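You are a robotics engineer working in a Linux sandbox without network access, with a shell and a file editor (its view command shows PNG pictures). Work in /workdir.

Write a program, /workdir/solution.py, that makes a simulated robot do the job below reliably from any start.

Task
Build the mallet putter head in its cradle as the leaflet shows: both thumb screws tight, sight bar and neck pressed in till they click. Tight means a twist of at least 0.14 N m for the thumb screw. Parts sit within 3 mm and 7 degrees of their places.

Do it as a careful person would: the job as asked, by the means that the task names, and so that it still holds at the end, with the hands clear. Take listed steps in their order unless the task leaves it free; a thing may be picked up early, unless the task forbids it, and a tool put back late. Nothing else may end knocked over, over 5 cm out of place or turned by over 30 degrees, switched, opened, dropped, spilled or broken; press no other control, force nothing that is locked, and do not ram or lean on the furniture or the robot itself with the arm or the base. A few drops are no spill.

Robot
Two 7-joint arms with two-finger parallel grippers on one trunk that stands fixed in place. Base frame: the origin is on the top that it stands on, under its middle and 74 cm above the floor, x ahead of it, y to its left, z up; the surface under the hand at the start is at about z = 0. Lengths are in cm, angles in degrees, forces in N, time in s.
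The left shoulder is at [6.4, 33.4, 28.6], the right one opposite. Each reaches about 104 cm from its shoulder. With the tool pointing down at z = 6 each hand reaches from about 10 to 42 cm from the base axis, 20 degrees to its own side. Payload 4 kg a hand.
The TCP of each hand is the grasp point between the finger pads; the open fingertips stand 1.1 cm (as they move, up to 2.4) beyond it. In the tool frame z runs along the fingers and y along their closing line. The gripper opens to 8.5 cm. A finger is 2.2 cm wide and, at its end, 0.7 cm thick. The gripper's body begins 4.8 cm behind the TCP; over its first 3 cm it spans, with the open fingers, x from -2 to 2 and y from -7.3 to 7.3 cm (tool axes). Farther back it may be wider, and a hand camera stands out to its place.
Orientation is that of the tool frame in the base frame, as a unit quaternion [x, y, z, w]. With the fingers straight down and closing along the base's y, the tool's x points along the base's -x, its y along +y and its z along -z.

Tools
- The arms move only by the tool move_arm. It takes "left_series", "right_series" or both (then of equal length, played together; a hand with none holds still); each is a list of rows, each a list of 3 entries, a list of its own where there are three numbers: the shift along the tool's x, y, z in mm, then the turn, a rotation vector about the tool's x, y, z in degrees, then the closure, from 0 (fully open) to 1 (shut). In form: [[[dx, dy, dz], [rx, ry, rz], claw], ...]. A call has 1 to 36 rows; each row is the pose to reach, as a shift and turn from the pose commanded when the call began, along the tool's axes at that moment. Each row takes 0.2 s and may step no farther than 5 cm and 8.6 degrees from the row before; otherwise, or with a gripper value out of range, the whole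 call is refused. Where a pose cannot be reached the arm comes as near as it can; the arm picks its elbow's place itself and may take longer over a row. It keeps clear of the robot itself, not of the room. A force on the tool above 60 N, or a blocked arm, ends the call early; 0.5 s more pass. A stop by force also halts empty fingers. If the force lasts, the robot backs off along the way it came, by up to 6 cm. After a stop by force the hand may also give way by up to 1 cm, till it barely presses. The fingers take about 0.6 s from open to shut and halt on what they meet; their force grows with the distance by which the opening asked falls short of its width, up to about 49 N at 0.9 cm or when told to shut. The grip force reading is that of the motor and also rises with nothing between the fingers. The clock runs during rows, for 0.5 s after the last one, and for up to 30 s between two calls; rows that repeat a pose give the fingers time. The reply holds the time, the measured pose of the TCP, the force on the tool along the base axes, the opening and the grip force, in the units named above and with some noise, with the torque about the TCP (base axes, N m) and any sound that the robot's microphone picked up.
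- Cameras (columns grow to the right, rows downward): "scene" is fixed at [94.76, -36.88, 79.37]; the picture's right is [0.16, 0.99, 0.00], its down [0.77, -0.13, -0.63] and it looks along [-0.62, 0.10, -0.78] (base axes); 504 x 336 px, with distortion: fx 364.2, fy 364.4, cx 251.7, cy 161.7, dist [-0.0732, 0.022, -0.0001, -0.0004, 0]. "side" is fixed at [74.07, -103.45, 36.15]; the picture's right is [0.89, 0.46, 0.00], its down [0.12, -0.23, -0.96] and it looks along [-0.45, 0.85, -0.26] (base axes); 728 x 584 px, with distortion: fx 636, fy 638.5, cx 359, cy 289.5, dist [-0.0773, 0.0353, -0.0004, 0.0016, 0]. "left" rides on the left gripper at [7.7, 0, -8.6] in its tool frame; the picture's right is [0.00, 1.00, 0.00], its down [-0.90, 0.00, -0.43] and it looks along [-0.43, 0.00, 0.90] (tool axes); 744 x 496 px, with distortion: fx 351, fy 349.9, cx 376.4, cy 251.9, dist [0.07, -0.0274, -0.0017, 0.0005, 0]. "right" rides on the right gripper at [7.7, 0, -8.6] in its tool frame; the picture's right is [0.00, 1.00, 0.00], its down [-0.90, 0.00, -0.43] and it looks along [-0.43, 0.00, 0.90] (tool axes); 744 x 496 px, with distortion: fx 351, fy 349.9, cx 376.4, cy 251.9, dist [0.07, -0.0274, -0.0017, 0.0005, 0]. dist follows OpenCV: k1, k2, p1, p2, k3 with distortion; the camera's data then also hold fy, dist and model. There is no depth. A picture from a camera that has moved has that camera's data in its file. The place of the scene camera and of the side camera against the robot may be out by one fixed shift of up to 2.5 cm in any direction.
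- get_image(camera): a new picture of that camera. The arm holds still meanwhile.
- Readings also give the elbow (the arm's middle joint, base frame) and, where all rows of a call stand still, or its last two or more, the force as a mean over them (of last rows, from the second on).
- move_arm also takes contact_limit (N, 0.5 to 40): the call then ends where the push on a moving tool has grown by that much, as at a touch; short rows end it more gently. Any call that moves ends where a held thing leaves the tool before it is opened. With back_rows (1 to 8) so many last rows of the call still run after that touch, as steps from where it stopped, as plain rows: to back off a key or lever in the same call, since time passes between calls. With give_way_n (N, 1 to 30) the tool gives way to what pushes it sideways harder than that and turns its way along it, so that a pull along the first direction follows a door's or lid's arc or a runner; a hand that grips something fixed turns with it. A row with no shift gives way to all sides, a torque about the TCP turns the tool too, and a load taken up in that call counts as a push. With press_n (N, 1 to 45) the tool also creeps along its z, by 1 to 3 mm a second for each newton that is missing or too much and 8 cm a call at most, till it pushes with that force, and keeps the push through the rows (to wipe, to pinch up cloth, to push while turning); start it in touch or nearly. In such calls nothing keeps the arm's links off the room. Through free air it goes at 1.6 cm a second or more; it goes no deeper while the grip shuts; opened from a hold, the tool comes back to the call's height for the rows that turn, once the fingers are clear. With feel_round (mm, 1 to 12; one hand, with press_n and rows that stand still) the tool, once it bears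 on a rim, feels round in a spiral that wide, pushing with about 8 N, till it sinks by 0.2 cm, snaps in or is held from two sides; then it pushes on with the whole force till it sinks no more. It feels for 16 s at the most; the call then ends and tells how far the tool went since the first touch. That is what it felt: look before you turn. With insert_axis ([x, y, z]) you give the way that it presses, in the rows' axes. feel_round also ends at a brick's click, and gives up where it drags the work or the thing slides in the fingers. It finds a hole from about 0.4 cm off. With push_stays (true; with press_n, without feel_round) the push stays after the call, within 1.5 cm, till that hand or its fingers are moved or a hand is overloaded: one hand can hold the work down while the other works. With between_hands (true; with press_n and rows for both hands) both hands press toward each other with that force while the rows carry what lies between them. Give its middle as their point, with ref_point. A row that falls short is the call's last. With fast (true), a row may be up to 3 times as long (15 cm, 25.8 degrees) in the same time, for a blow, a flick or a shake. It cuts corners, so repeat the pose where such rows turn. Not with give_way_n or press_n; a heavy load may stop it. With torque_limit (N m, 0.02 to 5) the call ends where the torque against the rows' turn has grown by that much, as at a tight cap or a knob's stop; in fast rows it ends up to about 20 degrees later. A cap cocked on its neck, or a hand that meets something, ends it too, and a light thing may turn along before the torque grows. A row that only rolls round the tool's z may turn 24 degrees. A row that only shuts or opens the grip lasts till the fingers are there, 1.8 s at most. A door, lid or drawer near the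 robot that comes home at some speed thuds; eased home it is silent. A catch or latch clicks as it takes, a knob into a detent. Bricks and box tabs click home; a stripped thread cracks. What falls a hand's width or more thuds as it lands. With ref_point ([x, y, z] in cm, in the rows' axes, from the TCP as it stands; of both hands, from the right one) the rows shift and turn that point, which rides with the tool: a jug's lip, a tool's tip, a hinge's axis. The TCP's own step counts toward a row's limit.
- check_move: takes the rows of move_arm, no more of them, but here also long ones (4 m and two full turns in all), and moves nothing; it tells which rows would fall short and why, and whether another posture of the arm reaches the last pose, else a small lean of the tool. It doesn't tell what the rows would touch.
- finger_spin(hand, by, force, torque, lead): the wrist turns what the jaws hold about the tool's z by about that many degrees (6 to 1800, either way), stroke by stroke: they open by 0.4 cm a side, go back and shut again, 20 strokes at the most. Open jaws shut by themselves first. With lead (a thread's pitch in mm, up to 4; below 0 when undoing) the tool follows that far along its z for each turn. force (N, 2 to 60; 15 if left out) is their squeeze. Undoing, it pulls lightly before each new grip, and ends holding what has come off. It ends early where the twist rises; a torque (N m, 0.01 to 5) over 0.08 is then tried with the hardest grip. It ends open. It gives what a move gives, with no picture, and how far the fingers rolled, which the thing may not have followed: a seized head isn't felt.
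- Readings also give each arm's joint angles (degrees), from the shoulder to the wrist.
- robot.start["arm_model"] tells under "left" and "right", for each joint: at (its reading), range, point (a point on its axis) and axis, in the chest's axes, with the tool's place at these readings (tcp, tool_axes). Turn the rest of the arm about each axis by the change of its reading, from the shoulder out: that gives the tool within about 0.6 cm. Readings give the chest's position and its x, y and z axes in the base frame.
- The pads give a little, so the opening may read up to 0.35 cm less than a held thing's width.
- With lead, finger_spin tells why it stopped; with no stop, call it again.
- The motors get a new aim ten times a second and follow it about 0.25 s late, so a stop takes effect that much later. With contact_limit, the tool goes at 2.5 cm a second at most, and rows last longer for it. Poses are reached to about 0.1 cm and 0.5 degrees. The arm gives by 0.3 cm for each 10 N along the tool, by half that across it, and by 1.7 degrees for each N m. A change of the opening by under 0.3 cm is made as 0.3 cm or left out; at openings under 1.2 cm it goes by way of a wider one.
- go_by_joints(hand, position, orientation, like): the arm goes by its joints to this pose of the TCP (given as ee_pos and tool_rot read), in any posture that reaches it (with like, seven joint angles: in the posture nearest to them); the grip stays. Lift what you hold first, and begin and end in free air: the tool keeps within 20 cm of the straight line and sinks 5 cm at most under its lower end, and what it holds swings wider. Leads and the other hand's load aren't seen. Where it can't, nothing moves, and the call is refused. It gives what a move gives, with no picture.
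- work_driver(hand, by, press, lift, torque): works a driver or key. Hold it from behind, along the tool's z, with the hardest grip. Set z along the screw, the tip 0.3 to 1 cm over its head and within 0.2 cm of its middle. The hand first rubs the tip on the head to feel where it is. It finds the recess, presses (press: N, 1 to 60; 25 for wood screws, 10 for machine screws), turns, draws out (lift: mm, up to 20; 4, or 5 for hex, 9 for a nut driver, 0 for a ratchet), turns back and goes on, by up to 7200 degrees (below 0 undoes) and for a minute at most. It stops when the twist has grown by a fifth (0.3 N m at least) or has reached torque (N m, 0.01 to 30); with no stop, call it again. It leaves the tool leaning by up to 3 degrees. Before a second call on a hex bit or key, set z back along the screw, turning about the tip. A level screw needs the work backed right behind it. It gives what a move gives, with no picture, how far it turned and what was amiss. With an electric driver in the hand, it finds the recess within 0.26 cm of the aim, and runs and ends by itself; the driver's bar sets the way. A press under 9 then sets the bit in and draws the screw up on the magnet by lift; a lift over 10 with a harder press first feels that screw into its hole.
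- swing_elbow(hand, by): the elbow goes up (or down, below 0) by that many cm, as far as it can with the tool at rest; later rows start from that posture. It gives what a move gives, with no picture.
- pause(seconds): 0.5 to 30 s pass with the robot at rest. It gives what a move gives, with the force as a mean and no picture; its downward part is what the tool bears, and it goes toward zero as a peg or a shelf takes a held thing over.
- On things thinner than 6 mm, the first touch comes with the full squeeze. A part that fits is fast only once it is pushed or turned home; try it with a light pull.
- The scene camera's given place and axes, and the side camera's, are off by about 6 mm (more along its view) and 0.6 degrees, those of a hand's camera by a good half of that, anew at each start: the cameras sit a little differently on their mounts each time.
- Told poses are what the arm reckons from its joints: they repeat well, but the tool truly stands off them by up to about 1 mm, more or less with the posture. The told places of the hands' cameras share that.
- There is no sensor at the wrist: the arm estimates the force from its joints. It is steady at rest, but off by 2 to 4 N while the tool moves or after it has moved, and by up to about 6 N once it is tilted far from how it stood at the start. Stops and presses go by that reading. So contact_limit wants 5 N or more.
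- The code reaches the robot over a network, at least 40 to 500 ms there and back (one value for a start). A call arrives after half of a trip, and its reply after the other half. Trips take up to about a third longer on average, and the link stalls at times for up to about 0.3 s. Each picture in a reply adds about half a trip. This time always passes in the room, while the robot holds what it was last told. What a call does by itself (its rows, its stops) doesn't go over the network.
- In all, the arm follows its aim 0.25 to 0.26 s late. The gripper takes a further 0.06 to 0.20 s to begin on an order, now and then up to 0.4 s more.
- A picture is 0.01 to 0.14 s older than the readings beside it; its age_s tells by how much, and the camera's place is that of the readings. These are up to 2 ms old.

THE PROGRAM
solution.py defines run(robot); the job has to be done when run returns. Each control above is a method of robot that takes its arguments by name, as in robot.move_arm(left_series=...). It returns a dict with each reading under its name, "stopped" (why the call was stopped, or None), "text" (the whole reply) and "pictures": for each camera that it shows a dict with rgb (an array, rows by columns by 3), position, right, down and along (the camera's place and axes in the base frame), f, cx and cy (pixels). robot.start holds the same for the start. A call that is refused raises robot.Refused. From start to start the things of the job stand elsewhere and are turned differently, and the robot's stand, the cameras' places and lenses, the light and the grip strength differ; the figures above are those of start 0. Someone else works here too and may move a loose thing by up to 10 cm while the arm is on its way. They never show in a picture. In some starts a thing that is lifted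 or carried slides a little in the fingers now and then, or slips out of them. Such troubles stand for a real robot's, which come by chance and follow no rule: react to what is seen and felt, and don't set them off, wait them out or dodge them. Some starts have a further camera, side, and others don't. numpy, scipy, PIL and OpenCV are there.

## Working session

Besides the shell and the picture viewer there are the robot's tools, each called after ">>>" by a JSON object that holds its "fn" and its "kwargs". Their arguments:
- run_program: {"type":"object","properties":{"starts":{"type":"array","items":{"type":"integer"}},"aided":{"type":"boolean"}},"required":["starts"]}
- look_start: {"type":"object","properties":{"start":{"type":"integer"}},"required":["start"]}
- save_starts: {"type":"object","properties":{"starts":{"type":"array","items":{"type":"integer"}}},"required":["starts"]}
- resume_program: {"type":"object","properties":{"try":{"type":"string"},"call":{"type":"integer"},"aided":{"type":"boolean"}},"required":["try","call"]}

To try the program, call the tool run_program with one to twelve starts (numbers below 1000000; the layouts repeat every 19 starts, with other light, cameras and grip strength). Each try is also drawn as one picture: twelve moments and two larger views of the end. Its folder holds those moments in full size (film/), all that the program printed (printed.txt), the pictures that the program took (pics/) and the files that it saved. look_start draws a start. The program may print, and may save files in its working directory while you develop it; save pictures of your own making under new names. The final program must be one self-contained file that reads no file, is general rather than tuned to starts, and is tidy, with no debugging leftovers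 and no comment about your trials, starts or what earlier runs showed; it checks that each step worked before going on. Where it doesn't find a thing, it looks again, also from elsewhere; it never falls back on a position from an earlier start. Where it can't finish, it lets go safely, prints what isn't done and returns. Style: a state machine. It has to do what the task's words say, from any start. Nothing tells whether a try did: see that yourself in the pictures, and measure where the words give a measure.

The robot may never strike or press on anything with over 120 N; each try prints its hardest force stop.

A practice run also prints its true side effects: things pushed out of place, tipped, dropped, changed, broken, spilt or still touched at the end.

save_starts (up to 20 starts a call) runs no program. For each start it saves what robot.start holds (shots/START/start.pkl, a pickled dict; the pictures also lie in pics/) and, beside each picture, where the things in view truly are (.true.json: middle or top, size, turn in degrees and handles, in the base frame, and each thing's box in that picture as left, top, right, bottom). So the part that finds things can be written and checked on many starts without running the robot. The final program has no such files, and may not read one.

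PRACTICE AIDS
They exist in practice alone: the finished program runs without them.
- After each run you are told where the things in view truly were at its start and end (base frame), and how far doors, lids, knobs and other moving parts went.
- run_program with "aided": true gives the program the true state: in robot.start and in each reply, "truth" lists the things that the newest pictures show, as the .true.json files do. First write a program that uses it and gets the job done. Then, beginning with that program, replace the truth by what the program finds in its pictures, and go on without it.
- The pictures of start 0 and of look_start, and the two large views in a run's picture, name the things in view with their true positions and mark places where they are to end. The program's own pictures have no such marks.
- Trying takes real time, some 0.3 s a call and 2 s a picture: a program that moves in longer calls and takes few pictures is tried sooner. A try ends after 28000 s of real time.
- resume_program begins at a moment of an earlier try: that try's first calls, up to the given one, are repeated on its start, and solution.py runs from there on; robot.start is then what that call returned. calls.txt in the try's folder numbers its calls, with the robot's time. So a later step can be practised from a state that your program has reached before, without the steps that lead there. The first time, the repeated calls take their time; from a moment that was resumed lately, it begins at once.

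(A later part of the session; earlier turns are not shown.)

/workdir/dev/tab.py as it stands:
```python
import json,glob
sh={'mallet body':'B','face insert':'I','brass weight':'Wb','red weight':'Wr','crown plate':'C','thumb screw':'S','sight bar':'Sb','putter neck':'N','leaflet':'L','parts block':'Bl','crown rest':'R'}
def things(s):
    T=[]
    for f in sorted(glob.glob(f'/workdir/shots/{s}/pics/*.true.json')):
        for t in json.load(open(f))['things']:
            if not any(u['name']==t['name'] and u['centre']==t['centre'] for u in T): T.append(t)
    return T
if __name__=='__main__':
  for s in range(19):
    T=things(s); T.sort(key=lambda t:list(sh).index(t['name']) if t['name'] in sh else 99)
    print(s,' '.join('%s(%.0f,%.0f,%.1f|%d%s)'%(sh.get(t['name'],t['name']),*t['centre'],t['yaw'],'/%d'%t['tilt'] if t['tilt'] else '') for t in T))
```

```bash
cd /workdir && cat src/60_plan.py src/65_rig.py
```

```text
# ------------------------------------------------------------------------------------------------
# Planning grips and transfers
# ------------------------------------------------------------------------------------------------

FINGER_MARGIN = 0.12
LEAST_SLACK = 0.8
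STEEPEST = 67.0
TRAVEL_HEIGHT = 5.0
STOP_COST = 3.0


class Grip:
    """The pose of the tool in the frame of a part that it holds."""

    def __init__(self, pose, width, cost):
        self.pose, self.width, self.cost = pose, width, cost


@functools.lru_cache(maxsize=None)
def grips_of(kind):
    """For each pinch and slant, the grips that hold best and keep the fingers off the floor,
    as the part lies in any one way or in any two."""
    floors = [rest[2] for rest in kind.rests] + [np.array([0, 0, 1, -kind.sink])]
    sides, depths = np.array(list(itertools.product(np.linspace(-0.9, 0.9, 13),
                                                    np.linspace(-0.2, 1.3, 31)))).T
    grips = []
    for pinch, slant in itertools.product(kind.pinches, range(-180, 180, 15)):
        aim = pinch.frame @ DOWN @ turn(y=slant)
        facing = [floor for floor in floors if abs(floor[:3] @ aim[:3, 1]) < 0.1
                  and angle_between(floor[:3], -aim[:3, 2]) < STEEPEST]
        if not facing:
            continue
        patch = apply(inverse(aim) @ pinch.frame, np.array(list(itertools.product(
            np.linspace(-1, 1, 9), [0], np.linspace(-1, 1, 15)))) * (pinch.patch[0], 0, pinch.patch[1]))
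        covered = ((np.abs(patch[:, 0] - sides[:, None]) < 1.05) & (patch[:, 2] < depths[:, None])).mean(1)
        costs = pinch.cost + 1.5 * (1 - covered) + 0.15 * np.abs(sides) + 0.1 * depths
        tools = np.array([aim @ shift(side, 0, depth - tip_reach(pinch.width))
                          for side, depth in zip(sides, depths)])
        shut, ajar = (carried(tools, hand_balls(pinch.width + slack)) for slack in (0.12, LEAST_SLACK))
        usable = covered > 0.25
        for balls, margin in ((shut, 0.02), (ajar, 0.1)):
            gaps = kind.solid.distance(balls[usable, :, :3]) - balls[usable, :, 3]
            usable[usable] = gaps.min(1) > margin
        above = [(shut[..., :3] @ floor[:3] + floor[3] - shut[..., 3]).min(1) > FINGER_MARGIN
                 for floor in facing]
        best = {np.argmin(np.where(usable & first & second, costs, np.inf))
                for first, second in itertools.combinations_with_replacement(above, 2)
                if (usable & first & second).any()}
        grips += [Grip(tools[k] @ turn(z=flip), pinch.width, costs[k]) for k in best for flip in (0, 180)]
    return grips


def unlikeness(these, those):
    """For each pair of poses, from 0 where they are turned alike to 4 where half a turn apart."""
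    return 3 - np.einsum("aij,bij->ab", these[:, :3, :3], those[:, :3, :3])


def hover_of(tool):
    return raised(tool @ shift(z=-3), 3)


class Stand:
    """A pose at which a part is taken or left.  rim: the height of the surface that it sinks into
    there, or is set on.  tools (spin, grip): the poses of a hand that holds it there.
    costs (arm, spin, grip): how much each of these is to be avoided."""

    def __init__(self, pose, rim, tools, costs):
        self.pose, self.rim, self.tools, self.costs = pose, rim, tools, costs

    def rule_out(self, arm, tool, angle=10):
        turned = 3 - np.einsum("sgij,ij->sg", self.tools[..., :3, :3], tool[:3, :3])
        near = np.linalg.norm(self.tools[..., :3, 3] - tool[:3, 3], axis=-1) < 1.5
        self.costs[arm][near & (turned < np.radians(angle) ** 2)] = np.inf


class Transfer:
    """One carrying of a thing by an arm, from one pose of the tool to another.  The goal is the
    thing's pose at its end."""

    def __init__(self, arm, thing, grip, pick, place, rim):
        self.arm, self.thing, self.grip = arm, thing, grip
        self.pick, self.place, self.rim = pick, place, rim
        self.goal = place @ inverse(grip.pose)
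        self.to_seat = self.back = False

    def turn_back(self):
        self.place, self.goal = self.pick, self.pick @ inverse(self.grip.pose)
        self.rim -= self.depth()
        self.to_seat, self.back = False, True

    def balls(self):
        """What the hand and its load take up."""
        load = carried(inverse(self.grip.pose), self.thing.kind.balls)[0]
        return np.vstack([hand_balls(self.grip.width), load])

    def depth(self):
        """How far the thing sinks in at its goal."""
        return self.rim - apply(self.goal, self.thing.solid.corners)[:, 2].min()

    def above_goal(self):
        return raised(self.place, self.depth() + (3.0 if self.thing.kind in CARRIERS else 2.0))


class Planner:
    """Plans the moving of one thing, with the arm that is not at work taken as parked."""

    def __init__(self, scene, arms, thing, banned=(), ignore=()):
        """banned: arms and poses with which a hold has failed."""
        self.scene, self.arms, self.thing, self.banned = scene, arms, thing, banned
        self.ignore, self.grips = [thing, *ignore], grips_of(thing.kind)
        self.routers = [Router(scene, arm, other.parked_balls) for arm, other in zip(arms, arms[::-1])]
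        self.bases = np.vstack([arm.parked_balls[:6] for arm in arms])
        self.reached, self.carries = {}, {}

    def stand(self, pose, rim=0.0, care=1.0):
        """care: how much a leaning hand is to be avoided there."""
        kind = self.thing.kind
        if kind.round and 20 < tilt_of(pose) < 160:
            pose = pose @ turn(z=np.degrees(np.arctan2(pose[2, 1], pose[2, 0])))
        tools = (pose @ kind.spins)[:, None] @ np.array([grip.pose for grip in self.grips])
        leans, slopes = lean_of(tools), np.abs(tools[..., 2, 1])
        costs = np.where((leans < STEEPEST) & (slopes < (0.2 if kind.round else 0.6)),
                         care * ((leans / 45) ** 2 + leans / 60), np.inf)
        strains = np.array([arm.chain.strain(tools.reshape(-1, 4, 4)).reshape(costs.shape)
                            for arm in self.arms])
        costs[np.isinf(strains.min(0))] = np.inf
        for width in {grip.width for grip in self.grips}:
            for slack, lift in ((0.0, 0.0), (LEAST_SLACK, 0.0), (1.5, 0.5)):
                chosen = np.isfinite(costs) & [grip.width == width for grip in self.grips]
                if chosen.any():
                    balls = carried(shift(z=lift) @ tools[chosen], hand_balls(width + slack))
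                    gaps = self.scene.gap(balls, self.ignore)
                    if lift:
                        crowding = np.clip(3.5 - ball_gap(balls, self.bases), 0, None)
                        costs[chosen] += 2 * np.clip(0.6 - gaps, 0, 1) + crowding
                    else:
                        costs[chosen] += np.where(gaps > 0.03, 0, np.inf)
        stand = Stand(pose, rim, tools, costs + strains)
        for arm, tool in self.banned:
            stand.rule_out(self.arms.index(arm), tool, 20)
        return stand

    def free_spots(self):
        """Places on the bare mat with room for the thing and the hand, and their costs."""
        scene, thing = self.scene, self.thing
        room = scene.room(thing) - np.hypot(*thing.kind.size[:2]) / 2
        reach, home, way = ([np.linalg.norm(TABLE - point[:2], axis=-1) for point in points] for points in (
            [arm.chain.base for arm in self.arms], [scene.first(CRADLE).centre], [thing.centre]))
        costs = (0.4 * np.clip(5 - room, 0, None) + 0.01 * (home[0] + way[0])
                 + 0.02 * np.abs(np.array(reach) - 40).min(0))
        costs[(room < 1.5) | (np.min(reach, axis=0) < 20) | (scene.depth(lifted(TABLE, 0.0)) > 14)] = np.inf
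        spots = []
        while len(spots) < 10 and np.isfinite(costs.min()):
            best = np.unravel_index(np.argmin(costs), costs.shape)
            spots.append((costs[best], TABLE[best]))
            costs[np.linalg.norm(TABLE - TABLE[best], axis=-1) < 9] = np.inf
        return spots

    def stops(self):
        """Stands at which the thing can be left for a new grip."""
        kind, stands = self.thing.kind, []
        present = max(range(len(kind.rests)), key=lambda k: kind.rests[k][2, :3] @ self.thing.pose[2, :3])
        for cost, spot in self.free_spots():
            for rest in (kind.rests[k] for k in sorted({*range(kind.stands), present})):
                for yaw in kind.yaws(rest, 45):
                    stands.append(self.stand(flat(*spot, 0, yaw) @ rest))
                    stands[-1].costs += cost / 2 + STOP_COST / 2
        block = self.scene.first(BLOCK)
        for berth in NECK_BERTHS if block and kind is NECK else ():
            stands.append(self.stand(block.pose @ berth, block.pose[2, 3] + 1.4))
            stands[-1].costs += STOP_COST / 2
        return [stand for stand in stands if np.isfinite(stand.costs).any()]

    def reach(self, a, tool, grip):
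        """The joint angles with which the empty hand gets to a hold and lifts from it, or None."""
        key = a, grip, tool.round(3).tobytes()
        if key not in self.reached:
            arm, router, ajar = self.arms[a], self.routers[a], hand_balls(grip.width + LEAST_SLACK)
            entry = line(hover_of(tool), tool, 1.0)
            balls = carried(entry, ajar)
            own = self.thing.solid.distance(apply(grip.pose @ inverse(tool), balls[..., :3])) - balls[..., 3]
            way = (min(self.scene.gap(balls, self.ignore).min(), own.min()) > 0.03
                   and router.route(arm.joints, arm.tool, hover_of(tool), ajar, self.ignore, TRAVEL_HEIGHT))
            ending = entry[1::2] + [raised(tool, 3)]
            self.reached[key] = router.straight(way[1], ending, self.ignore) if way else None
        return self.reached[key]

    def can_carry(self, a, transfer):
        key = a, transfer.pick.round(3).tobytes(), transfer.place.round(3).tobytes()
        if key not in self.carries:
            router, joints = self.routers[a], self.reach(a, transfer.pick, transfer.grip)
            way = router.route(joints, raised(transfer.pick, 3), transfer.above_goal(), transfer.balls(),
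                               self.ignore, TRAVEL_HEIGHT)
            ending = [transfer.place] + line(transfer.place, hover_of(transfer.place), 2.0)
            self.carries[key] = bool(way) and router.straight(way[1], ending, self.ignore) is not None
        return self.carries[key]

    def link(self, source, target, a, g):
        """The transfer between two stands by that arm and grip.  If it does not work out, the
        costs of the stands are raised, and it gives None."""
        picks, places = source.tools[:, g], target.tools[:, g]
        costs = source.costs[a, :, g, None] + target.costs[a, :, g] + 0.1 * unlikeness(picks, places)
        i, j = np.unravel_index(np.argmin(costs), costs.shape)
        for stand, tool in ((source, picks[i]), (target, places[j])):
            if self.reach(a, tool, self.grips[g]) is None:
                stand.rule_out(a, tool)
                return None
        transfer = Transfer(self.arms[a], self.thing, self.grips[g], picks[i], places[j], target.rim)
        if self.can_carry(a, transfer):
            return transfer
        source.costs[a, i, g] += 0.3
        target.costs[a, j, g] += 2.0
        return None

    def search(self, stands, endings, limit):
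        """The transfers of the cheapest chain from the first stand on that stands the test.
        endings: what it costs to end at each stand."""
        efforts = np.add.outer([0.4 * arm.parked for arm in self.arms], [grip.cost + 0.01 for grip in self.grips])
        for _ in range(200):
            holds = np.array([stand.costs.min(1) for stand in stands], np.float32)
            links = (holds + efforts.astype(np.float32))[:, None] + holds
            costs, before = dijkstra(links.min((2, 3)), indices=0, return_predecessors=True)
            chain = [np.argmin(costs + endings)]
            if not (costs + endings)[chain[0]] < limit:
                break
            self.cost = (costs + endings)[chain[0]]
            while chain[0]:
                chain.insert(0, before[chain[0]])
            transfers = [self.link(stands[s], stands[t], *np.unravel_index(np.argmin(links[s, t]), efforts.shape))
                         for s, t in zip(chain, chain[1:])]
            if all(transfers):
                return transfers
        return []

    def plan(self, seat=None, rim=0.0):
        """The transfers that bring the thing to its seat, or with no seat out of the way."""
        stands = [self.stand(self.thing.pose)]
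        if np.isinf(stands[0].costs).all():
            return []
        if seat is None:
            stands += [stand for stand in self.stops() if difference(stand.pose, self.thing.pose)[0] > 5]
            usual = self.thing.kind.rests[0][2, :3]
            endings = [np.inf] + [angle_between(stand.pose[2, :3], usual) / 30 for stand in stands[1:]]
            return self.search(stands, endings, np.inf)
        stands.append(self.stand(seat, rim, 2.0))
        transfers = self.search(stands, [np.inf, 0], STOP_COST + 1)
        if not transfers:
            stands += self.stops()
            transfers = self.search(stands, [np.inf, 0] + [np.inf] * (len(stands) - 2), 40)
        if transfers:
            transfers[-1].to_seat = True
        return transfers


def viewpoints(scene, arm, point, distance, like, eyes):
    """Costs and tool poses from which the arm's camera sees the point well, the handiest first.
    like: a pose to keep near.  eyes: places from which it has been looked at already."""
    aim = DOWN @ shift(*-apply(MOUNT, distance * unit((0, -0.06, 1))))
    leans = [(0, 0)] + list(itertools.product((18, 33), range(0, 360, 45)))
    tools = np.array([shift(*point) @ turn(z=way) @ turn(y=lean) @ turn(z=yaw - way) @ aim
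                      for lean, way in leans for yaw in range(0, 360, 20)])
    costs = arm.chain.strain(tools) + lean_of(tools) / 12 + 0.15 * unlikeness(like[None], tools)[0]
    for eye in eyes:
        costs += 3 * np.exp(-(((tools @ MOUNT)[:, :3, 3] - eye) ** 2).sum(1) / (0.5 * distance) ** 2)
    costs[scene.gap(carried(tools, hand_balls(FULL_OPENING))) < 1.5] = np.inf
    return [(costs[k], tools[k]) for k in np.argsort(costs)[:25] if np.isfinite(costs[k])]


# ------------------------------------------------------------------------------------------------
# Both arms in the scene
# ------------------------------------------------------------------------------------------------

SURVEY_HEIGHT = 31.0
NEAR, WIDE, FAR = 20.0, 25.0, 38.0


class Rig:
    """Moves the arms through free air, one at a time, and looks about with their cameras."""

    def __init__(self, robot, scene):
        readings = dict(robot.start)
        self.scene, self.eyes = scene, []
        self.arms = [Arm(robot, side, readings) for side in ("left", "right")]

    def other(self, arm):
        return self.arms[arm is self.arms[0]]

    def look(self, arm):
        """A picture from where the hand is.  The first few with open jaws calibrate the lens."""
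        view = arm.look(self.other(arm))
        if arm.opening > FULL_OPENING - 0.05 and len(arm.open_views) < 6:
            arm.open_views.append(view)
            calibrate_by_pads(arm.open_views)
        return view

    def travel(self, arm, goal, balls=None, ignore=(), floor=TRAVEL_HEIGHT):
        """Goes through free air to the goal; tells whether it got there."""
        balls = hand_balls(round(max(arm.opening, arm.asked), 1)) if balls is None else balls
        router = Router(self.scene, arm, self.other(arm).balls())
        way = router.route(arm.joints, arm.tool, goal, balls, ignore, floor)
        if way is None or not arm.can_reach(way[0]):
            return False
        arm.parked = False
        if arm.move(way[0]):
            return False
        distance, angle = difference(arm.tool, goal)
        return distance < 1.0 and angle < 3

    def rise(self, arm):
        arm.move(line(arm.tool, raised(arm.tool, max(SURVEY_HEIGHT - arm.tool[2, 3], 0.1))))

    def choose_parking(self, arm):
        """A pose out of the other arm's way that the room allows."""
        outward, balls = 1 if arm.side == "left" else -1, hand_balls(FULL_OPENING)
        router = Router(self.scene, arm, self.other(arm).balls())
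        for azimuth in (35, 15, 0, -12, -25):
            pose = arm.chain.from_polar((28, outward * azimuth, SURVEY_HEIGHT, 0, 0, 0))
            way = router.route(arm.joints, arm.tool, pose, balls)
            if way and self.scene.gap(carried(pose, balls))[0] > 1:
                arm.parking, arm.parked_balls = pose, arm.balls(way[1])
                return
        arm.parking, arm.parked_balls = arm.tool, arm.balls()

    def park(self, arm):
        if arm.parked:
            return
        if not self.travel(arm, arm.parking, floor=12):
            self.rise(arm)
            arm.raise_elbow()
            self.travel(arm, arm.parking, floor=12)
        arm.raise_elbow()
        arm.parked, arm.parked_balls = True, arm.balls()

    def send(self, choices, opening):
        """Brings a hand to one of the choices (cost, arm, pose), the cheapest that can be reached,
        with the other arm parked.  Gives that choice, or None."""
        for choice in sorted(choices, key=lambda choice: choice[0] + 0.5 * choice[1].parked):
            _, arm, pose = choice
            router = Router(self.scene, arm, self.other(arm).parked_balls)
            if router.route(arm.joints, arm.tool, pose, hand_balls(opening), (), TRAVEL_HEIGHT):
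                self.park(self.other(arm))
                arm.asked = opening
                if self.travel(arm, pose):
                    arm.raise_elbow()
                    return choice
        return None

    def look_at(self, point, distance, arm=None, like=None):
        """A picture of the point from a new side, by that arm if it can; or None."""
        choice = self.send([
            (cost + 3 * (arm not in (None, each)), each, tool) for each in self.arms
            for cost, tool in viewpoints(self.scene, each, point, distance,
                                         each.tool if like is None else like, self.eyes)], FULL_OPENING)
        if choice is None:
            return None
        view = self.look(choice[1])
        self.eyes.append(view.eye)
        return view

    def widest_opening(self, tool, width):
        """How far the jaws can open round a part at this pose, and on the way to and from it."""
        poses = [tool] + line(tool, hover_of(tool), 1.0)
        for slack in (2.0, 1.6, 1.3, 1.0):
            if self.scene.gap(carried(poses, hand_balls(round(width + slack, 1)))).min() > 0.08:
                return width + slack
        return width + LEAST_SLACK
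```

```bash
cd /workdir && cat src/70_job.py; cat dev/hook.py
```

```text
# ------------------------------------------------------------------------------------------------
# The job
# ------------------------------------------------------------------------------------------------

TIGHT = 0.2
MOST_TRIES = 20


class Step:
    """A step of the leaflet.  place: the part's seat on its base.  rim: the height, on the base,
    from which the part is guided.  For a part that has to be fastened, proud: how far above its
    seat it stands before that; spot: where on it the fingertips go; yaws: how they may be turned."""

    def __init__(self, name, kind, base, place, rim, proud=0.0, spot=None, yaws=range(0, 360, 30)):
        self.name, self.kind, self.base, self.place, self.rim = name, kind, base, place, rim
        self.proud, self.spot, self.yaws = proud, spot, yaws
        self.tries, self.fast = 0, not proud


def leaflet_steps():
    sides = ("left", "right")
    return ([Step("mallet body into the cradle", BODY, CRADLE, (0, 0, 0.8), 1.6),
             Step("face insert into its slot", INSERT, BODY, (0, -4.67, 0.4), 2.6)]
            + [Step(f"{kind.name} into the {side} {row} pocket", kind, BODY, (*place, 0.4), 1.8)
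               for kind, row, places in ((BRASS, "front", FRONT_POCKETS), (RED, "rear", REAR_POCKETS))
               for side, place in zip(sides, places)]
            + [Step("crown plate on to the body", CROWN, BODY, (0, 0, 1.8), 2.6)]
            + [Step(f"{side} thumb screw in and tight", SCREW, BODY, (*place, 1.5), 2.6, 0.3, (0, 0, 1.25))
               for side, place in zip(sides, SCREW_HOLES)]
            + [Step("sight bar pressed in", BAR, CROWN, (0, 0.4, 0), 0.8, 0.4, (0, 0, 1.0)),
               Step("neck pressed in", NECK, BODY, (*SOCKET, 0.4), 2.6, 0.4, (0, 0.6, 5.25), (90, 270))])


class Job:
    """The state machine.  Each state is a method that gives the next state, or None at the end.

    survey - inspect - choose - locate - plan - approach - pick - carry - align - lower - release
    - check, and for screws, sight bar and neck on to fasten - tighten or press - check.  A part
    that needs a new grip, or is in the way, goes from release back to choose.  search, lost,
    put_back and give_up deal with what goes wrong.
    """

    def __init__(self, robot):
        self.scene, self.steps = Scene(), leaflet_steps()
        self.rig = Rig(robot, self.scene)
        self.arm = self.part = self.transfer = self.hold = self.target = None
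        self.views, self.sights, self.banned = [], [], []
        self.aside, self.misses = False, 0

    def run(self):
        state = self.survey
        while state:
            state = state()

    # -- helpers ---------------------------------------------------------------------------------

    @property
    def step(self):
        return self.steps[0]

    @property
    def cradle(self):
        return self.scene.first(CRADLE)

    def seat(self, proud=0.0):
        return self.scene.first(self.step.base).pose @ shift(*self.step.place) @ shift(z=proud)

    def rim(self):
        return self.scene.first(self.step.base).pose[2, 3] + self.step.rim

    def take_in(self, views, point):
        """Brings the scene round a point up to date."""
        known = len(self.scene.loose())
        review_things(self.scene, views, point)
        find_things(self.scene, views[-1:])
        if len(self.scene.loose()) < known:
            self.plan_search(point)

    def plan_search(self, point):
        """Lists the sights in which to seek a part: round that point, then all over the table."""
        spots = [apply(self.cradle.pose, (x, y, 0)) for x in (0, 22, -22, 42, -42) for y in (3, -20)]
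        spots.sort(key=lambda spot: np.linalg.norm(spot - point))
        self.sights = ([(point, WIDE + 3), (point, WIDE)] + [(spot, FAR) for spot in spots]
                       + [(spot, WIDE) for spot in spots])

    def anchor(self, view):
        """Measures the cradle and then what is in it, as this hand sees them from here."""
        group = [thing for thing in self.scene.things if thing.seated]
        others = [thing for thing in self.scene.around(self.cradle, 0.0) if not thing.seated]
        reaches = reaches_for(0.3, view.scale(self.cradle.centre))
        fit_edges(group, [view], (0.3, 0.3, 0.15, 0.05, 0.05, 1.0), reaches, others)
        group.remove(self.cradle)
        if group:
            fit_edges(group, [view], (0.05, 0.05, 0.002, 0.01, 0.01, 0.4), reaches[-3:], others + [self.cradle])

    def in_seat(self, view):
        """The step's part as the picture shows it in its seat, or None."""
        kind, proud = self.step.kind, self.step.proud
        search = Search(self.scene, kind, [view], self.part)
        part = max((search.measure(self.seat(height), (0.06, 0.06, 0.03 + proud / 4, 0.5, 0.5, 1), 0.2)
                    for height in {0.0, proud}), key=lambda reading: reading.edges)
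        telling = kind not in (BODY, INSERT)
        return part if part.edges > 0.5 and (part.colour > 0.25 or not telling) else None

    def draft(self, part, aside, ignore=()):
        """The first transfer on the part's way to its seat or out of the way, or None."""
        planner = Planner(self.scene, self.rig.arms, part, self.banned, ignore)
        transfers = planner.plan() if aside else planner.plan(self.seat(self.step.proud), self.rim())
        return next(iter(transfers), None)

    def holding(self):
        width = self.transfer.grip.width
        return max(width - 0.5, 0.1) < self.arm.opening < width + 0.3

    def back_off(self):
        hover = hover_of(self.arm.tool)
        self.arm.move(line(self.arm.tool, hover, 1.5))
        self.arm.settle(hover, 0.5)

    def setback(self, why, state):
        """Counts a failed try, and goes on with that state unless there have been too many."""
        print(f"{self.step.name}: {why}")
        self.step.tries += 1
        return state if self.step.tries < MOST_TRIES else self.give_up

    # -- finding the parts -----------------------------------------------------------------------

    def survey(self):
        """Looks over the table with both hands, and calibrates their cameras."""
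        rig = self.rig
        for arm in rig.arms:
            arm.open_views.append(arm.view(arm.robot.start["pictures"][arm.side], rig.other(arm)))
        views = [arm.open_views[0] for arm in rig.arms]
        for arm in rig.arms:
            rig.rise(arm)
        for azimuth in (25, 45, 0):
            for arm, inward in zip(rig.arms, (-1, 1)):
                pose = arm.chain.from_polar((31, inward * azimuth, SURVEY_HEIGHT, 0, 0, 0))
                rig.travel(arm, pose, floor=SURVEY_HEIGHT - 3)
                views.append(rig.look(arm))
            find_things(self.scene, views)
            if self.cradle:
                self.cradle.seated = True
                for arm in rig.arms:
                    rig.choose_parking(arm)
                self.plan_search(self.cradle.centre)
                return self.inspect
        print("The cradle is nowhere to be seen.")
        return self.give_up

    def inspect(self):
        """Has a close look at the cradle, for loose parts in it and round it."""
        view = self.rig.look_at(self.cradle.centre, WIDE)
        if view:
            self.anchor(view)
            self.take_in([view], self.cradle.centre)
        return self.choose

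    def choose(self):
        """Takes the next part that the leaflet asks for, or first what lies on it or in its seat."""
        if not self.steps:
            return self.finish
        if self.sights and any(kind.pinches for kind in self.scene.missing()):
            return self.search
        parts = [thing for thing in self.scene.loose() if thing.kind is self.step.kind]
        if not parts:
            self.step.tries += MOST_TRIES // 3
            self.plan_search(self.cradle.centre)
            return self.setback(f"no {self.step.kind.name} is to be seen", self.search)
        part = max(parts, key=lambda thing: (thing is self.part, thing.score))
        ghosts = [(Thing(part.kind, self.seat(lift)), 0.35) for lift in (0.2, 1.5, 3.0)]
        ghosts += [(Thing(part.kind, raised(part.pose, 1.0)), -0.2)]
        self.part = next((thing for thing in self.scene.loose() if thing is not part
                          and any(thing.overlaps(*ghost) for ghost in ghosts)), part)
        self.aside = self.part is not part
        return self.locate

    def search(self):
        """Takes one more look for missing parts."""
        point, distance = self.sights.pop(0)
        view = self.rig.look_at(point, distance)
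        if view:
            review_things(self.scene, [view], point)
            find_things(self.scene, [view])
        return self.choose

    def locate(self):
        """Has a close look at the part and at what lies round it, and a second one if in doubt."""
        part, self.views = self.part, []
        draft = self.draft(part, self.aside)
        for _ in range(2):
            point = part.centre
            view = self.rig.look_at(point, WIDE if part.kind in CARRIERS else NEAR,
                                    draft and draft.arm, draft and draft.pick)
            if view is None:
                return self.setback(f"no place from which to see the {part.kind.name}", self.inspect)
            self.views.append(view)
            part.scale = 0.0
            self.take_in(self.views, point)
            if part not in self.scene.things:
                return self.setback(f"the {part.kind.name} is not where it was seen", self.choose)
            if part.score > CLEAR and part.usual and part.spread is not LOOSE:
                break
        return self.plan

    # -- moving a part ---------------------------------------------------------------------------

    def plan(self):
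        """Finds a grip and a way for the part; if other parts allow none, one of them goes first."""
        part = self.part
        self.transfer = self.draft(part, self.aside)
        if self.transfer:
            return self.approach
        near = self.scene.around(part, 6.0) + self.scene.around(Thing(self.step.kind, self.seat()), 6.0)
        near = [thing for thing in self.scene.loose() if thing in near and thing is not part]
        near.sort(key=lambda thing: np.linalg.norm(thing.centre - part.centre))
        if near and self.draft(part, self.aside, near):
            for thing in [thing for thing in near if self.draft(part, self.aside, [thing])] + near:
                if self.draft(thing, True):
                    self.part, self.aside = thing, True
                    return self.setback(f"the {thing.kind.name} is in the way", self.locate)
        self.banned = []
        self.step.tries += 2
        return self.setback(f"no grip found for the {part.kind.name}", self.locate)

    def approach(self):
        """Goes to just over the part, and measures it once more from there."""
        transfer, part, rig = self.transfer, self.part, self.rig
        arm = self.arm = transfer.arm
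        self.banned.append((arm, transfer.pick))
        rig.park(rig.other(arm))
        arm.asked = rig.widest_opening(transfer.pick, transfer.grip.width)
        if not (rig.travel(arm, hover_of(transfer.pick)) and arm.can_reach([transfer.pick])):
            return self.setback(f"the hand cannot get to the {part.kind.name} like this", self.plan)
        views = [rig.look(arm)] + self.views * (part.spread is LOOSE)
        fresh = Search(self.scene, part.kind, views, part).measure(part.pose, part.spread, 0.3)
        distance, angle = part.kind.mismatch(fresh.pose, part.pose)
        if fresh.score < LIKELY or distance > 0.5 or angle > 12:
            return self.setback(f"the {part.kind.name} does not lie as it did", self.locate)
        transfer.pick = part.kind.alike(fresh.pose, part.pose) @ inverse(part.pose) @ transfer.pick
        part.adopt(fresh)
        return self.pick

    def pick(self):
        """Lowers the open jaws round the part, shuts them and lifts it."""
        transfer, arm, part = self.transfer, self.arm, self.part
        near = between(transfer.pick, hover_of(transfer.pick), 0.35)
        if not arm.move(line(arm.tool, near, 1.0), contact_limit=15):
            arm.move(line(near, transfer.pick, 0.4), contact_limit=10)
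        if difference(arm.tool, transfer.pick)[0] > 0.25:
            self.back_off()
            return self.setback("the fingers met something on their way down", self.locate)
        arm.settle(transfer.pick, 0.03)
        opening = arm.asked
        arm.set_opening(0.0)
        if not self.holding():
            why = f"the jaws shut to {arm.opening:.2f} cm, which is not the {part.kind.name}"
            arm.set_opening(opening)
            self.back_off()
            return self.setback(why, self.locate)
        self.hold = Hold(part.kind, inverse(transfer.grip.pose), self.rig.look(arm))
        part.held, self.misses, arm.sounds = True, 0, ""
        arm.move(line(arm.tool, raised(arm.tool, 3.0), 0.75))
        return self.carry

    def carry(self):
        """Takes the part to just over its goal."""
        transfer, arm = self.transfer, self.arm
        arrived = (self.holding() and self.rig.travel(arm, transfer.above_goal(), transfer.balls(), [self.part])
                   and arm.can_reach([transfer.place]))
        if not self.holding():
            return self.lost
        if not arrived:
            self.banned.append((arm, transfer.place))
            return self.setback(f"no way with the {self.part.kind.name} like this", self.put_back)
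        return self.align

    def put_back(self):
        """Makes the place where the part was taken its goal."""
        if self.transfer.back:
            return self.release
        self.transfer.turn_back()
        return self.carry

    def align(self):
        """Measures, in one picture, how the part sits in the fingers and where it is to go."""
        transfer, part = self.transfer, self.part
        view = self.rig.look(self.arm)
        self.hold.follow(view)
        part.pose = view.tool @ self.hold.pose
        if transfer.to_seat:
            self.anchor(view)
            transfer.goal = part.kind.alike(self.seat(self.step.proud), transfer.goal)
            transfer.rim = self.rim()
        if part.kind.round:
            transfer.goal = part.kind.alike(transfer.goal, part.pose)
        transfer.place = transfer.goal @ inverse(self.hold.pose)
        return self.lower

    def lower(self):
        """Lowers the part to its goal.  If it lands on the rim, it is measured anew, and from then
        on the hand also feels round for the way in."""
        transfer, arm = self.transfer, self.arm
        depth = transfer.depth()
        above = raised(transfer.place, depth + 0.4)

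        def short():
            return arm.tool[2, 3] - transfer.place[2, 3]

        if not arm.move(line(arm.tool, above, 0.8), contact_limit=10):
            arm.settle(above)
            if self.holding():
                arm.move(line(above, raised(transfer.place, -0.05), 0.2), contact_limit=8)
        if self.holding() and depth > 0.3 and 0.25 < short() < depth + (0.3 if self.misses else -0.4):
            arm.move([arm.tool] * 3, press_n=12, feel_round=3, insert_axis=(-arm.tool[2, :3]).tolist())
        if not self.holding():
            return self.lost
        if short() < max(0.25 if transfer.to_seat else 0.5, depth - 0.4):
            return self.release
        self.misses += 1
        if self.misses > 2 and transfer.back:
            return self.release
        arm.move(line(arm.tool, transfer.above_goal(), 1.0))
        if not self.holding():
            return self.lost
        if self.misses < 3:
            return self.align
        self.misses = 0
        return self.setback(f"the {self.part.kind.name} does not go down to its place", self.put_back)

    def release(self):
        """Lets go of the part and draws the hand back."""
        transfer, arm, part = self.transfer, self.arm, self.part
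        part.pose, part.spread, part.held = arm.tool @ self.hold.pose, FIRM, False
        arm.set_opening(self.rig.widest_opening(arm.tool, transfer.grip.width))
        self.back_off()
        part.pose, part.scale = transfer.goal, 0.0
        if transfer.back:
            return self.inspect
        self.banned, self.rig.eyes = [], []
        self.step.tries += not transfer.to_seat
        if self.step.tries >= MOST_TRIES:
            return self.give_up
        return self.check if transfer.to_seat else self.choose

    def lost(self):
        """The part has left the fingers; it may have fallen into its seat, or lies near the hand."""
        part = self.part
        part.pose, part.held = self.arm.tool @ self.hold.pose, False
        self.scene.things.remove(part)
        self.back_off()
        self.banned, self.rig.eyes = [], []
        self.plan_search(part.centre * (1, 1, 0))
        over_seat = self.transfer.to_seat and np.linalg.norm((part.pose - self.seat())[:2, 3]) < 4
        return self.setback(f"the {part.kind.name} slipped out of the fingers",
                            self.check if over_seat else self.choose)

    # -- finishing a step ------------------------------------------------------------------------

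    def check(self):
        """Looks whether the part sits in its seat, if need be from two sides."""
        step, scene, views, reading = self.step, self.scene, [], None
        point = (self.cradle.centre + self.seat()[:3, 3]) / 2
        while reading is None and len(views) < 2:
            views.append(self.rig.look_at(point, WIDE - 2, self.arm))
            if views[-1] is None:
                return self.setback("no place from which to see the cradle", self.check)
            self.anchor(views[-1])
            reading = self.in_seat(views[-1])
        if self.part in scene.things:
            scene.things.remove(self.part)
        if reading is None:
            step.fast = not step.proud
            self.take_in(views, point)
            self.plan_search(point)
            return self.setback(f"the {step.kind.name} is not in its seat", self.choose)
        part = self.part = reading
        seat = self.seat(0.0 if step.fast else step.proud)
        part.pose = flat(*part.pose[:2, 3], seat[2, 3], yaw_of(part.pose)) if part.kind in CARRIERS else seat
        part.seated = True
        scene.things.append(part)
        if not step.fast:
            return self.fasten
        print("Done:", self.steps.pop(0).name)
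        self.banned, self.rig.eyes = [], []
        return self.choose

    def fasten(self):
        """Brings a hand upright over the part: open to turn a screw, shut to press anything else."""
        step, screw = self.step, self.step.kind is SCREW
        width = SCREW.pinches[0].width * screw
        grips = [shift(*step.spot) @ turn(z=yaw) @ DOWN @ shift(z=-tip_reach(width)) for yaw in step.yaws]
        hovers = np.array([raised(self.seat() @ grip, 4.0) for grip in grips])
        choices = [(strain + abs(arm.chain.to_polar(hover)[5]) / 90, arm, hover) for arm in self.rig.arms
                   for hover, strain in zip(hovers, arm.chain.strain(hovers)) if np.isfinite(strain)]
        choice = self.rig.send(choices, 1.7 * width)
        if choice is None:
            return self.setback(f"no way to the {step.kind.name}", self.check)
        self.arm, grip = choice[1], inverse(self.seat()) @ raised(choice[2], -4.0)
        self.anchor(self.rig.look(self.arm))
        self.target = self.seat() @ grip
        return self.tighten if screw else self.press

    def tighten(self):
        """Turns the screw down with the fingers till it takes the twist."""
        step, arm = self.step, self.arm
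        start = raised(self.target, step.proud)
        arm.move(line(arm.tool, start, 0.8), contact_limit=10)
        if difference(arm.tool, start)[0] < 0.25:
            arm.settle(start)
            for _ in range(3):
                reply = arm.call("finger_spin", hand=arm.side, by=1800, force=20, torque=TIGHT, lead=1)
                if reply["stopped"]:
                    step.fast = True
                    break
        self.back_off()
        return self.check if step.fast else self.setback("the screw is not tight yet", self.check)

    def press(self):
        """Feels for the top of the part, and presses it down till it clicks."""
        step, arm = self.step, self.arm

        def proud():
            return arm.tool[2, 3] - self.target[2, 3]

        def clicked():
            return "snap" in arm.sounds or "click" in arm.sounds

        above = raised(self.target, step.proud + 0.6)
        if not arm.move(line(arm.tool, above, 1.0), contact_limit=10):
            arm.settle(above)
            arm.move(line(above, self.target, 0.2), contact_limit=8)
        if proud() < step.proud + 0.25:
            arm.move([arm.tool] * 10, press_n=45)
            if not clicked():
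                arm.move(line(arm.tool, raised(arm.tool, -0.45), 0.1))
            step.fast = proud() < (0.3 if clicked() else 0.12)
        self.back_off()
        return self.check if step.fast else self.setback("it has not clicked home", self.check)

    # -- the end ---------------------------------------------------------------------------------

    def finish(self):
        for arm in self.rig.arms:
            self.rig.park(arm)
        print("The putter head is built.")

    def give_up(self):
        """Sets down what the hand holds, takes both hands away and tells what is left to do."""
        if self.part and self.part.held:
            self.arm.move(line(self.arm.tool, raised(self.arm.tool, -self.arm.tool[2, 3]), 0.5), contact_limit=8)
            self.arm.set_opening(self.transfer.grip.width + LEAST_SLACK)
            self.back_off()
        for arm in self.rig.arms:
            if arm.parking is not None:
                self.rig.park(arm)
        print("Not done: " + "; ".join(step.name for step in self.steps) + ".")


def run(robot):
    Job(robot).run()


# ---- dev hook: logs every call ----
import pickle as _pk, time as _tm, traceback as _tb, os as _os
_T = []
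def _P(p): return '[%.2f %.2f %.2f|y%.1f t%.1f]' % (*p[:3, 3], yaw_of(p), tilt_of(p))
def _D(a, b):
    d = inverse(a) @ b; return '(%+.2f %+.2f %+.2f|%+.1f %+.1f %+.1f)' % (*d[:3, 3], *rotation_vector(d[:3, :3]))
def _note(*a): _T.append(' '.join(str(x) for x in a))
class Spy:
    def __init__(s, robot):
        s._r = robot; s.start = robot.start; s.Refused = robot.Refused; s.log = []; s.t0 = _tm.time(); s.wall = 0.
    def __getattr__(s, name):
        def f(**kw):
            t = _tm.time()
            try: r = getattr(s._r, name)(**kw)
            except s.Refused as e: _note('   REFUSED', name, str(e)[:300]); raise
            s.wall += _tm.time() - t
            e = dict(r)
            if e.get('pictures'): e['pictures'] = {k: {**p, 'rgb': p.get('png') or cv2.imencode('.png', np.asarray(p['rgb']))[1].tobytes()} for k, p in e['pictures'].items()}
            s.log.append((name, kw, e)); h = 'left' if 'left_series' in kw or 'left' in (kw.get('hand'), kw.get('camera')) else 'right'
            extra = [l for l in r.get('text', '').split('\n') if l and not l.startswith(('left', 'right', 'time', 'chest'))]
            opts = {k: v for k, v in kw.items() if 'series' not in k and k != 'insert_axis'}
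            if name == 'get_image': _note('   #%d pic' % len(s.log))
            elif name == 'check_move':
                if 'fall short' in r['text']: _note('   #%d check' % len(s.log), r['text'][:300])
            elif opts or extra or r.get('stopped'):
                _note('   #%d' % len(s.log), name, opts, 'z%.2f' % r[h + '_ee_pos'][2], 'F', r[h + '_force'], 'o', r[h + '_opening'], 'STOP' if r.get('stopped') else '', ' '.join(extra)[:420])
            return r
        return f
    def dump(s):
        st = dict(s.start); st['pictures'] = {k: {**p, 'rgb': cv2.imencode('.png', np.asarray(p['rgb']))[1].tobytes()} for k, p in st['pictures'].items()}
        if not _os.environ.get('REPLAY'): _pk.dump([('start', {}, st)] + s.log, open('log.pk', 'wb')); open('trace.txt', 'w').write('\n'.join(_T) + '\n')
        print('calls', len(s.log), 'real %.0f s, of which robot %.0f s' % (_tm.time() - s.t0, s.wall))
_fit = fit_edges
def fit_edges(things, views, spread, reaches, others=(), axes=np.eye(3), lens=None):
    before = things[0].pose if things else None
    r = _fit(things, views, spread, reaches, others, axes, lens)
    import sys; who = sys._getframe(1).f_code.co_name; who2 = sys._getframe(2).f_code.co_name
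    if things and (who == 'anchor' or who2 in ('approach', '__init__')):
        A = pose_of(axes, things[0].centre); B = before @ inverse(things[0].pose) @ A
        _note('   fit', who, things[0].kind.name, '%.2f' % r.mean(), _D(B, A))
    return r
_measure = Search.measure
def _meas(self, pose, spread, error):
    t = _measure(self, pose, spread, error)
    if error == 0.2: _note('   seat', t.kind.name, '%.2f/%.2f' % (t.edges, t.colour), _D(pose, t.pose))
    return t
Search.measure = _meas
_hfit = Hold.fit; _HF = []
def _hf(self, *a): t = _hfit(self, *a); _HF.append(t.edges); return t
Hold.fit = _hf
_follow = Hold.follow
def _fol(self, view):
    b = self.pose; del _HF[:]; _follow(self, view)
    _note('   follow n%d firm %.2f slid %.2f' % (len(self.imprint.points), _HF[0], max(_HF[1:])), _D(np.eye(4), inverse(self.pads) @ self.pose @ inverse(b) @ self.pads))
Hold.follow = _fol
_plan = Planner.plan; _COST = [0]
def _pl(self, *a): r = _plan(self, *a); _COST[0] = '%.1f n%d' % (self.cost, len(r)) if r else '-'; return r
Planner.plan = _pl
def _jobrun(job):
    state = job.survey; _print = print; said = []
    def _say(*a):
        _note('>>', *a)
        if not str(a[0]).startswith('Done'): said.append(' '.join(a))
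    globals()['print'] = _say
    try:
        while state:
            name = state.__name__; _note(name.upper(), 't=%.0f' % job.rig.arms[0].readings['time']); state = state()
            if name in ('inspect', 'locate', 'search'):
                for th in job.scene.things if name == 'inspect' else [job.part] if name == 'locate' else []: _note('   ', th.kind.name, _P(th.pose), '%.2f/%.2f s%.0f' % (th.edges, th.colour, th.scale), 'LOOSE' if th.spread is LOOSE else '')
                if job.scene.missing(): _note('    missing', [k.name for k in job.scene.missing()])
            if name == 'plan' and job.transfer:
                tr = job.transfer; _note('    %s w%.1f seat=%s cost %s pick' % (tr.arm.side, tr.grip.width, tr.to_seat, _COST[0]), tr.arm.chain.to_polar(tr.pick).round(), 'place', tr.arm.chain.to_polar(tr.place).round(), _P(tr.goal))
            if name == 'align': _note('    place z %.2f' % job.transfer.place[2, 3])
            if name == 'fasten' and job.target is not None: _note('    target z %.2f' % job.target[2, 3])
            if _STOP and _STOP(job, name): break
    finally:
        globals()['print'] = _print
        _print(len(said) - 1, 'setbacks:', ' | '.join(t.split(': ', 1)[-1][:60] for t in said[:-1][:6]), '\n', said[-1][:150] if said else '')
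_STOP = None
Job.run = _jobrun
_run = run
def run(robot):
    spy = Spy(robot)
    try: _run(spy)
    except Exception: print(_tb.format_exc()[-900:])
    finally: spy.dump()
```

```bash
cd /workdir && cp -r src tmp/src_v3 && cat dev/p2.py dev/e5.sh && ls dev runs && grep -n "finger_spin" runs/011_start23/trace.txt | cut -c1-600 && grep -n "check" runs/011_start30/trace.txt | cut -c1-500 | head
```

```text
"""planner test: scene from a survey log (small parts set to their true way up), Fake arms, no vision"""
import sys; sys.path.insert(0,'/workdir/dev')
from dv import *
from tab import things
import dv
def setup(run):
    log=loadlog(run); vs=replay_views(run)
    for side in('left','right'): calibrate_by_pads([v for v in vs[:4] if v.side==side])
    f=Fake(log[0][2]); job=Job(f); rig=job.rig; sc=job.scene
    class V: eye=np.zeros(3)
    rig.look=lambda arm:V
    for arm in rig.arms: rig.rise(arm)
    for arm,i in zip(rig.arms,(-1,1)): assert rig.travel(arm,arm.chain.from_polar((31,i*25,31,0,0,0)),floor=28)
    find_things(sc,vs[:4]); sc.first(CRADLE).seated=True
    T=[u for u in things(int(run.split('start')[1])%19) if u['name']=='thumb screw']
    for t in sc.all(SCREW):
        u=min(T,key=lambda u:np.linalg.norm(t.centre-u['centre']))
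        if u['tilt'] in(0,180): t.pose=shift(*u['centre'][:2])@SCREW.rests[2*(u['tilt']==180)]
    for arm in rig.arms: job.rig.choose_parking(arm)
    return job,f
_plan=Planner.plan; C=[0]
def pl(self,*a): r=_plan(self,*a); C[0]=self.cost if r else 0; return r
Planner.plan=pl
def test(run):
    job,f=setup(run); rig=job.rig; sc=job.scene; out=[]; t0=time.time(); n=0; dv.print=lambda *a:None
    while job.steps and n<26:
        n+=1
        if job.choose()!=job.locate: out.append('(no %s)'%job.steps.pop(0).kind.name); job.sights=[]; continue
        d=job.draft(job.part,job.aside); rig.look_at(job.part.centre,20,d and d.arm,d and d.pick) or out.append('NOLOOK')
        t=time.time(); st=job.plan()
        if st!=job.approach:
            if job.aside: st=job.plan()
            if st!=job.approach: out.append('FAIL '+job.part.kind.name+P(job.part.pose)); job.steps.pop(0); continue
        tr=job.transfer; arm=job.arm=tr.arm; rig.park(rig.other(arm)); arm.asked=rig.widest_opening(tr.pick,tr.grip.width)
        ok=rig.travel(arm,hover_of(tr.pick)); arm.move([tr.pick]); arm.move([raised(tr.pick,3)]); arm.asked=tr.grip.width
        ok2=rig.travel(arm,tr.above_goal(),tr.balls(),[job.part]); arm.move([tr.place]); arm.move([hover_of(tr.place)])
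        job.part.pose=job.seat() if tr.to_seat else tr.goal; rig.eyes=[]
        nm=job.part.kind.name.split()[-1][:5] if 'weight' not in job.part.kind.name else job.part.kind.name[:3]
        if not(tr.to_seat and C[0]<2.5 and ok and ok2 and lean_of(tr.place)<5): out.append('%s%s:%s%s %d/%d c%.1f%s%s'%('*' if job.aside else '',nm,arm.side[0].upper(),'' if tr.to_seat else '>(%.0f,%.0f,t%.0f)'%(*tr.goal[:2,3],tilt_of(tr.goal)),lean_of(tr.pick),lean_of(tr.place),C[0],' %.0fs'%(time.time()-t) if time.time()-t>8 else '','' if ok and ok2 else ' NOTRAVEL'))
        if tr.to_seat:
            job.part.seated=True; rig.look_at(sc.first(CRADLE).centre,23,arm) or out.append('NOCHECK')
            if job.step.proud:
                job.anchor=lambda v:None
                if job.fasten()==job.check: out.append('NOFASTEN')
            job.steps.pop(0)
    print(run[4:],'sim %.0f cpu %.0f'%(f.r['time'],time.time()-t0),' | '.join(out),flush=True)
if __name__=='__main__':
  for r in sys.argv[1:]: test(r if '_' in r else f'008_start{r}')
#!/bin/bash
export OMP_NUM_THREADS=1 OPENBLAS_NUM_THREADS=1; cd /workdir
a=(); b=(); i=0; for r in "$@"; do if ((i%2)); then b+=($r); else a+=($r); fi; i=$((i+1)); done
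python3 dev/e5.py "${a[@]}" > tmp/o1.txt 2>&1 & python3 dev/e5.py "${b[@]}" > tmp/o2.txt 2>&1; wait; cat tmp/o1.txt tmp/o2.txt | cut -c1-700
dev:
col.py
d1.py
d2.py
d3.py
dv.py
e1.py
e2.py
e3.py
e4.py
e5.py
e5.sh
hook.py
kin0.py
m2.py
m3.py
m4.py
m5.py
m6.py
m7.py
m8.py
m_all.py
m_body.py
mont.py
ov.py
p1.py
p2.py
p3.py
pk2png.py
q1.py
q2.py
rect.py
rp.py
slide.py
snap.py
sv.py
t1.py
t2.py
tab.py
x2.py
xlib.py

runs:
002_start5
003_start2
005_start1
006_start5
006_start6
007_start5
007_start6
008_start19
008_start20
008_start21
008_start22
008_start23
008_start24
008_start26
008_start27
008_start30
008_start31
009_start23
009_start30
010_start22
010_start23
010_start30
011_start23
011_start27
011_start30
280:   #273 finger_spin {'hand': 'left', 'by': 1800, 'force': 20, 'torque': 0.2, 'lead': 1} z6.10 F [3.0, 3.0, 1.0] o 2.93  fingers rolled: 900.0 strokes: 6
281:   #274 finger_spin {'hand': 'left', 'by': 1800, 'force': 20, 'torque': 0.2, 'lead': 1} z6.08 F [0.0, 3.3, 0.5] o 2.93 STOP fingers rolled: 181.0 strokes: 4 stopped: the twist at the wrist rose to the torque asked for
326:   #315 finger_spin {'hand': 'left', 'by': 1800, 'force': 20, 'torque': 0.2, 'lead': 1} z5.99 F [1.4, -0.1, 1.0] o 2.93  fingers rolled: 880.0 strokes: 6
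327:   #316 finger_spin {'hand': 'left', 'by': 1800, 'force': 20, 'torque': 0.2, 'lead': 1} z5.86 F [0.9, 2.9, 0.1] o 2.93 STOP fingers rolled: 193.0 strokes: 4 stopped: the twist at the wrist rose to the torque asked for
3:   #7 check right hand would fall short: row 24, 25, 26, 27 (row 24: joint 6, 7 at its end (1 is at the shoulder); short by 0.5 cm and 124.0 degrees; another posture of the arm reaches the last pose)
6:   #12 check right hand would fall short: row 24, 25, 26, 27, 28, 29, 30 (row 24: joint 6, 7 at its end (1 is at the shoulder); short by 0.7 cm and 140.0 degrees; another posture of the arm reaches the last pose)
9:   #17 check right hand would fall short: row 24 (row 24: joint 6, 7 at its end (1 is at the shoulder); short by 0.3 cm and 105.0 degrees; another posture of the arm reaches the last pose)
```

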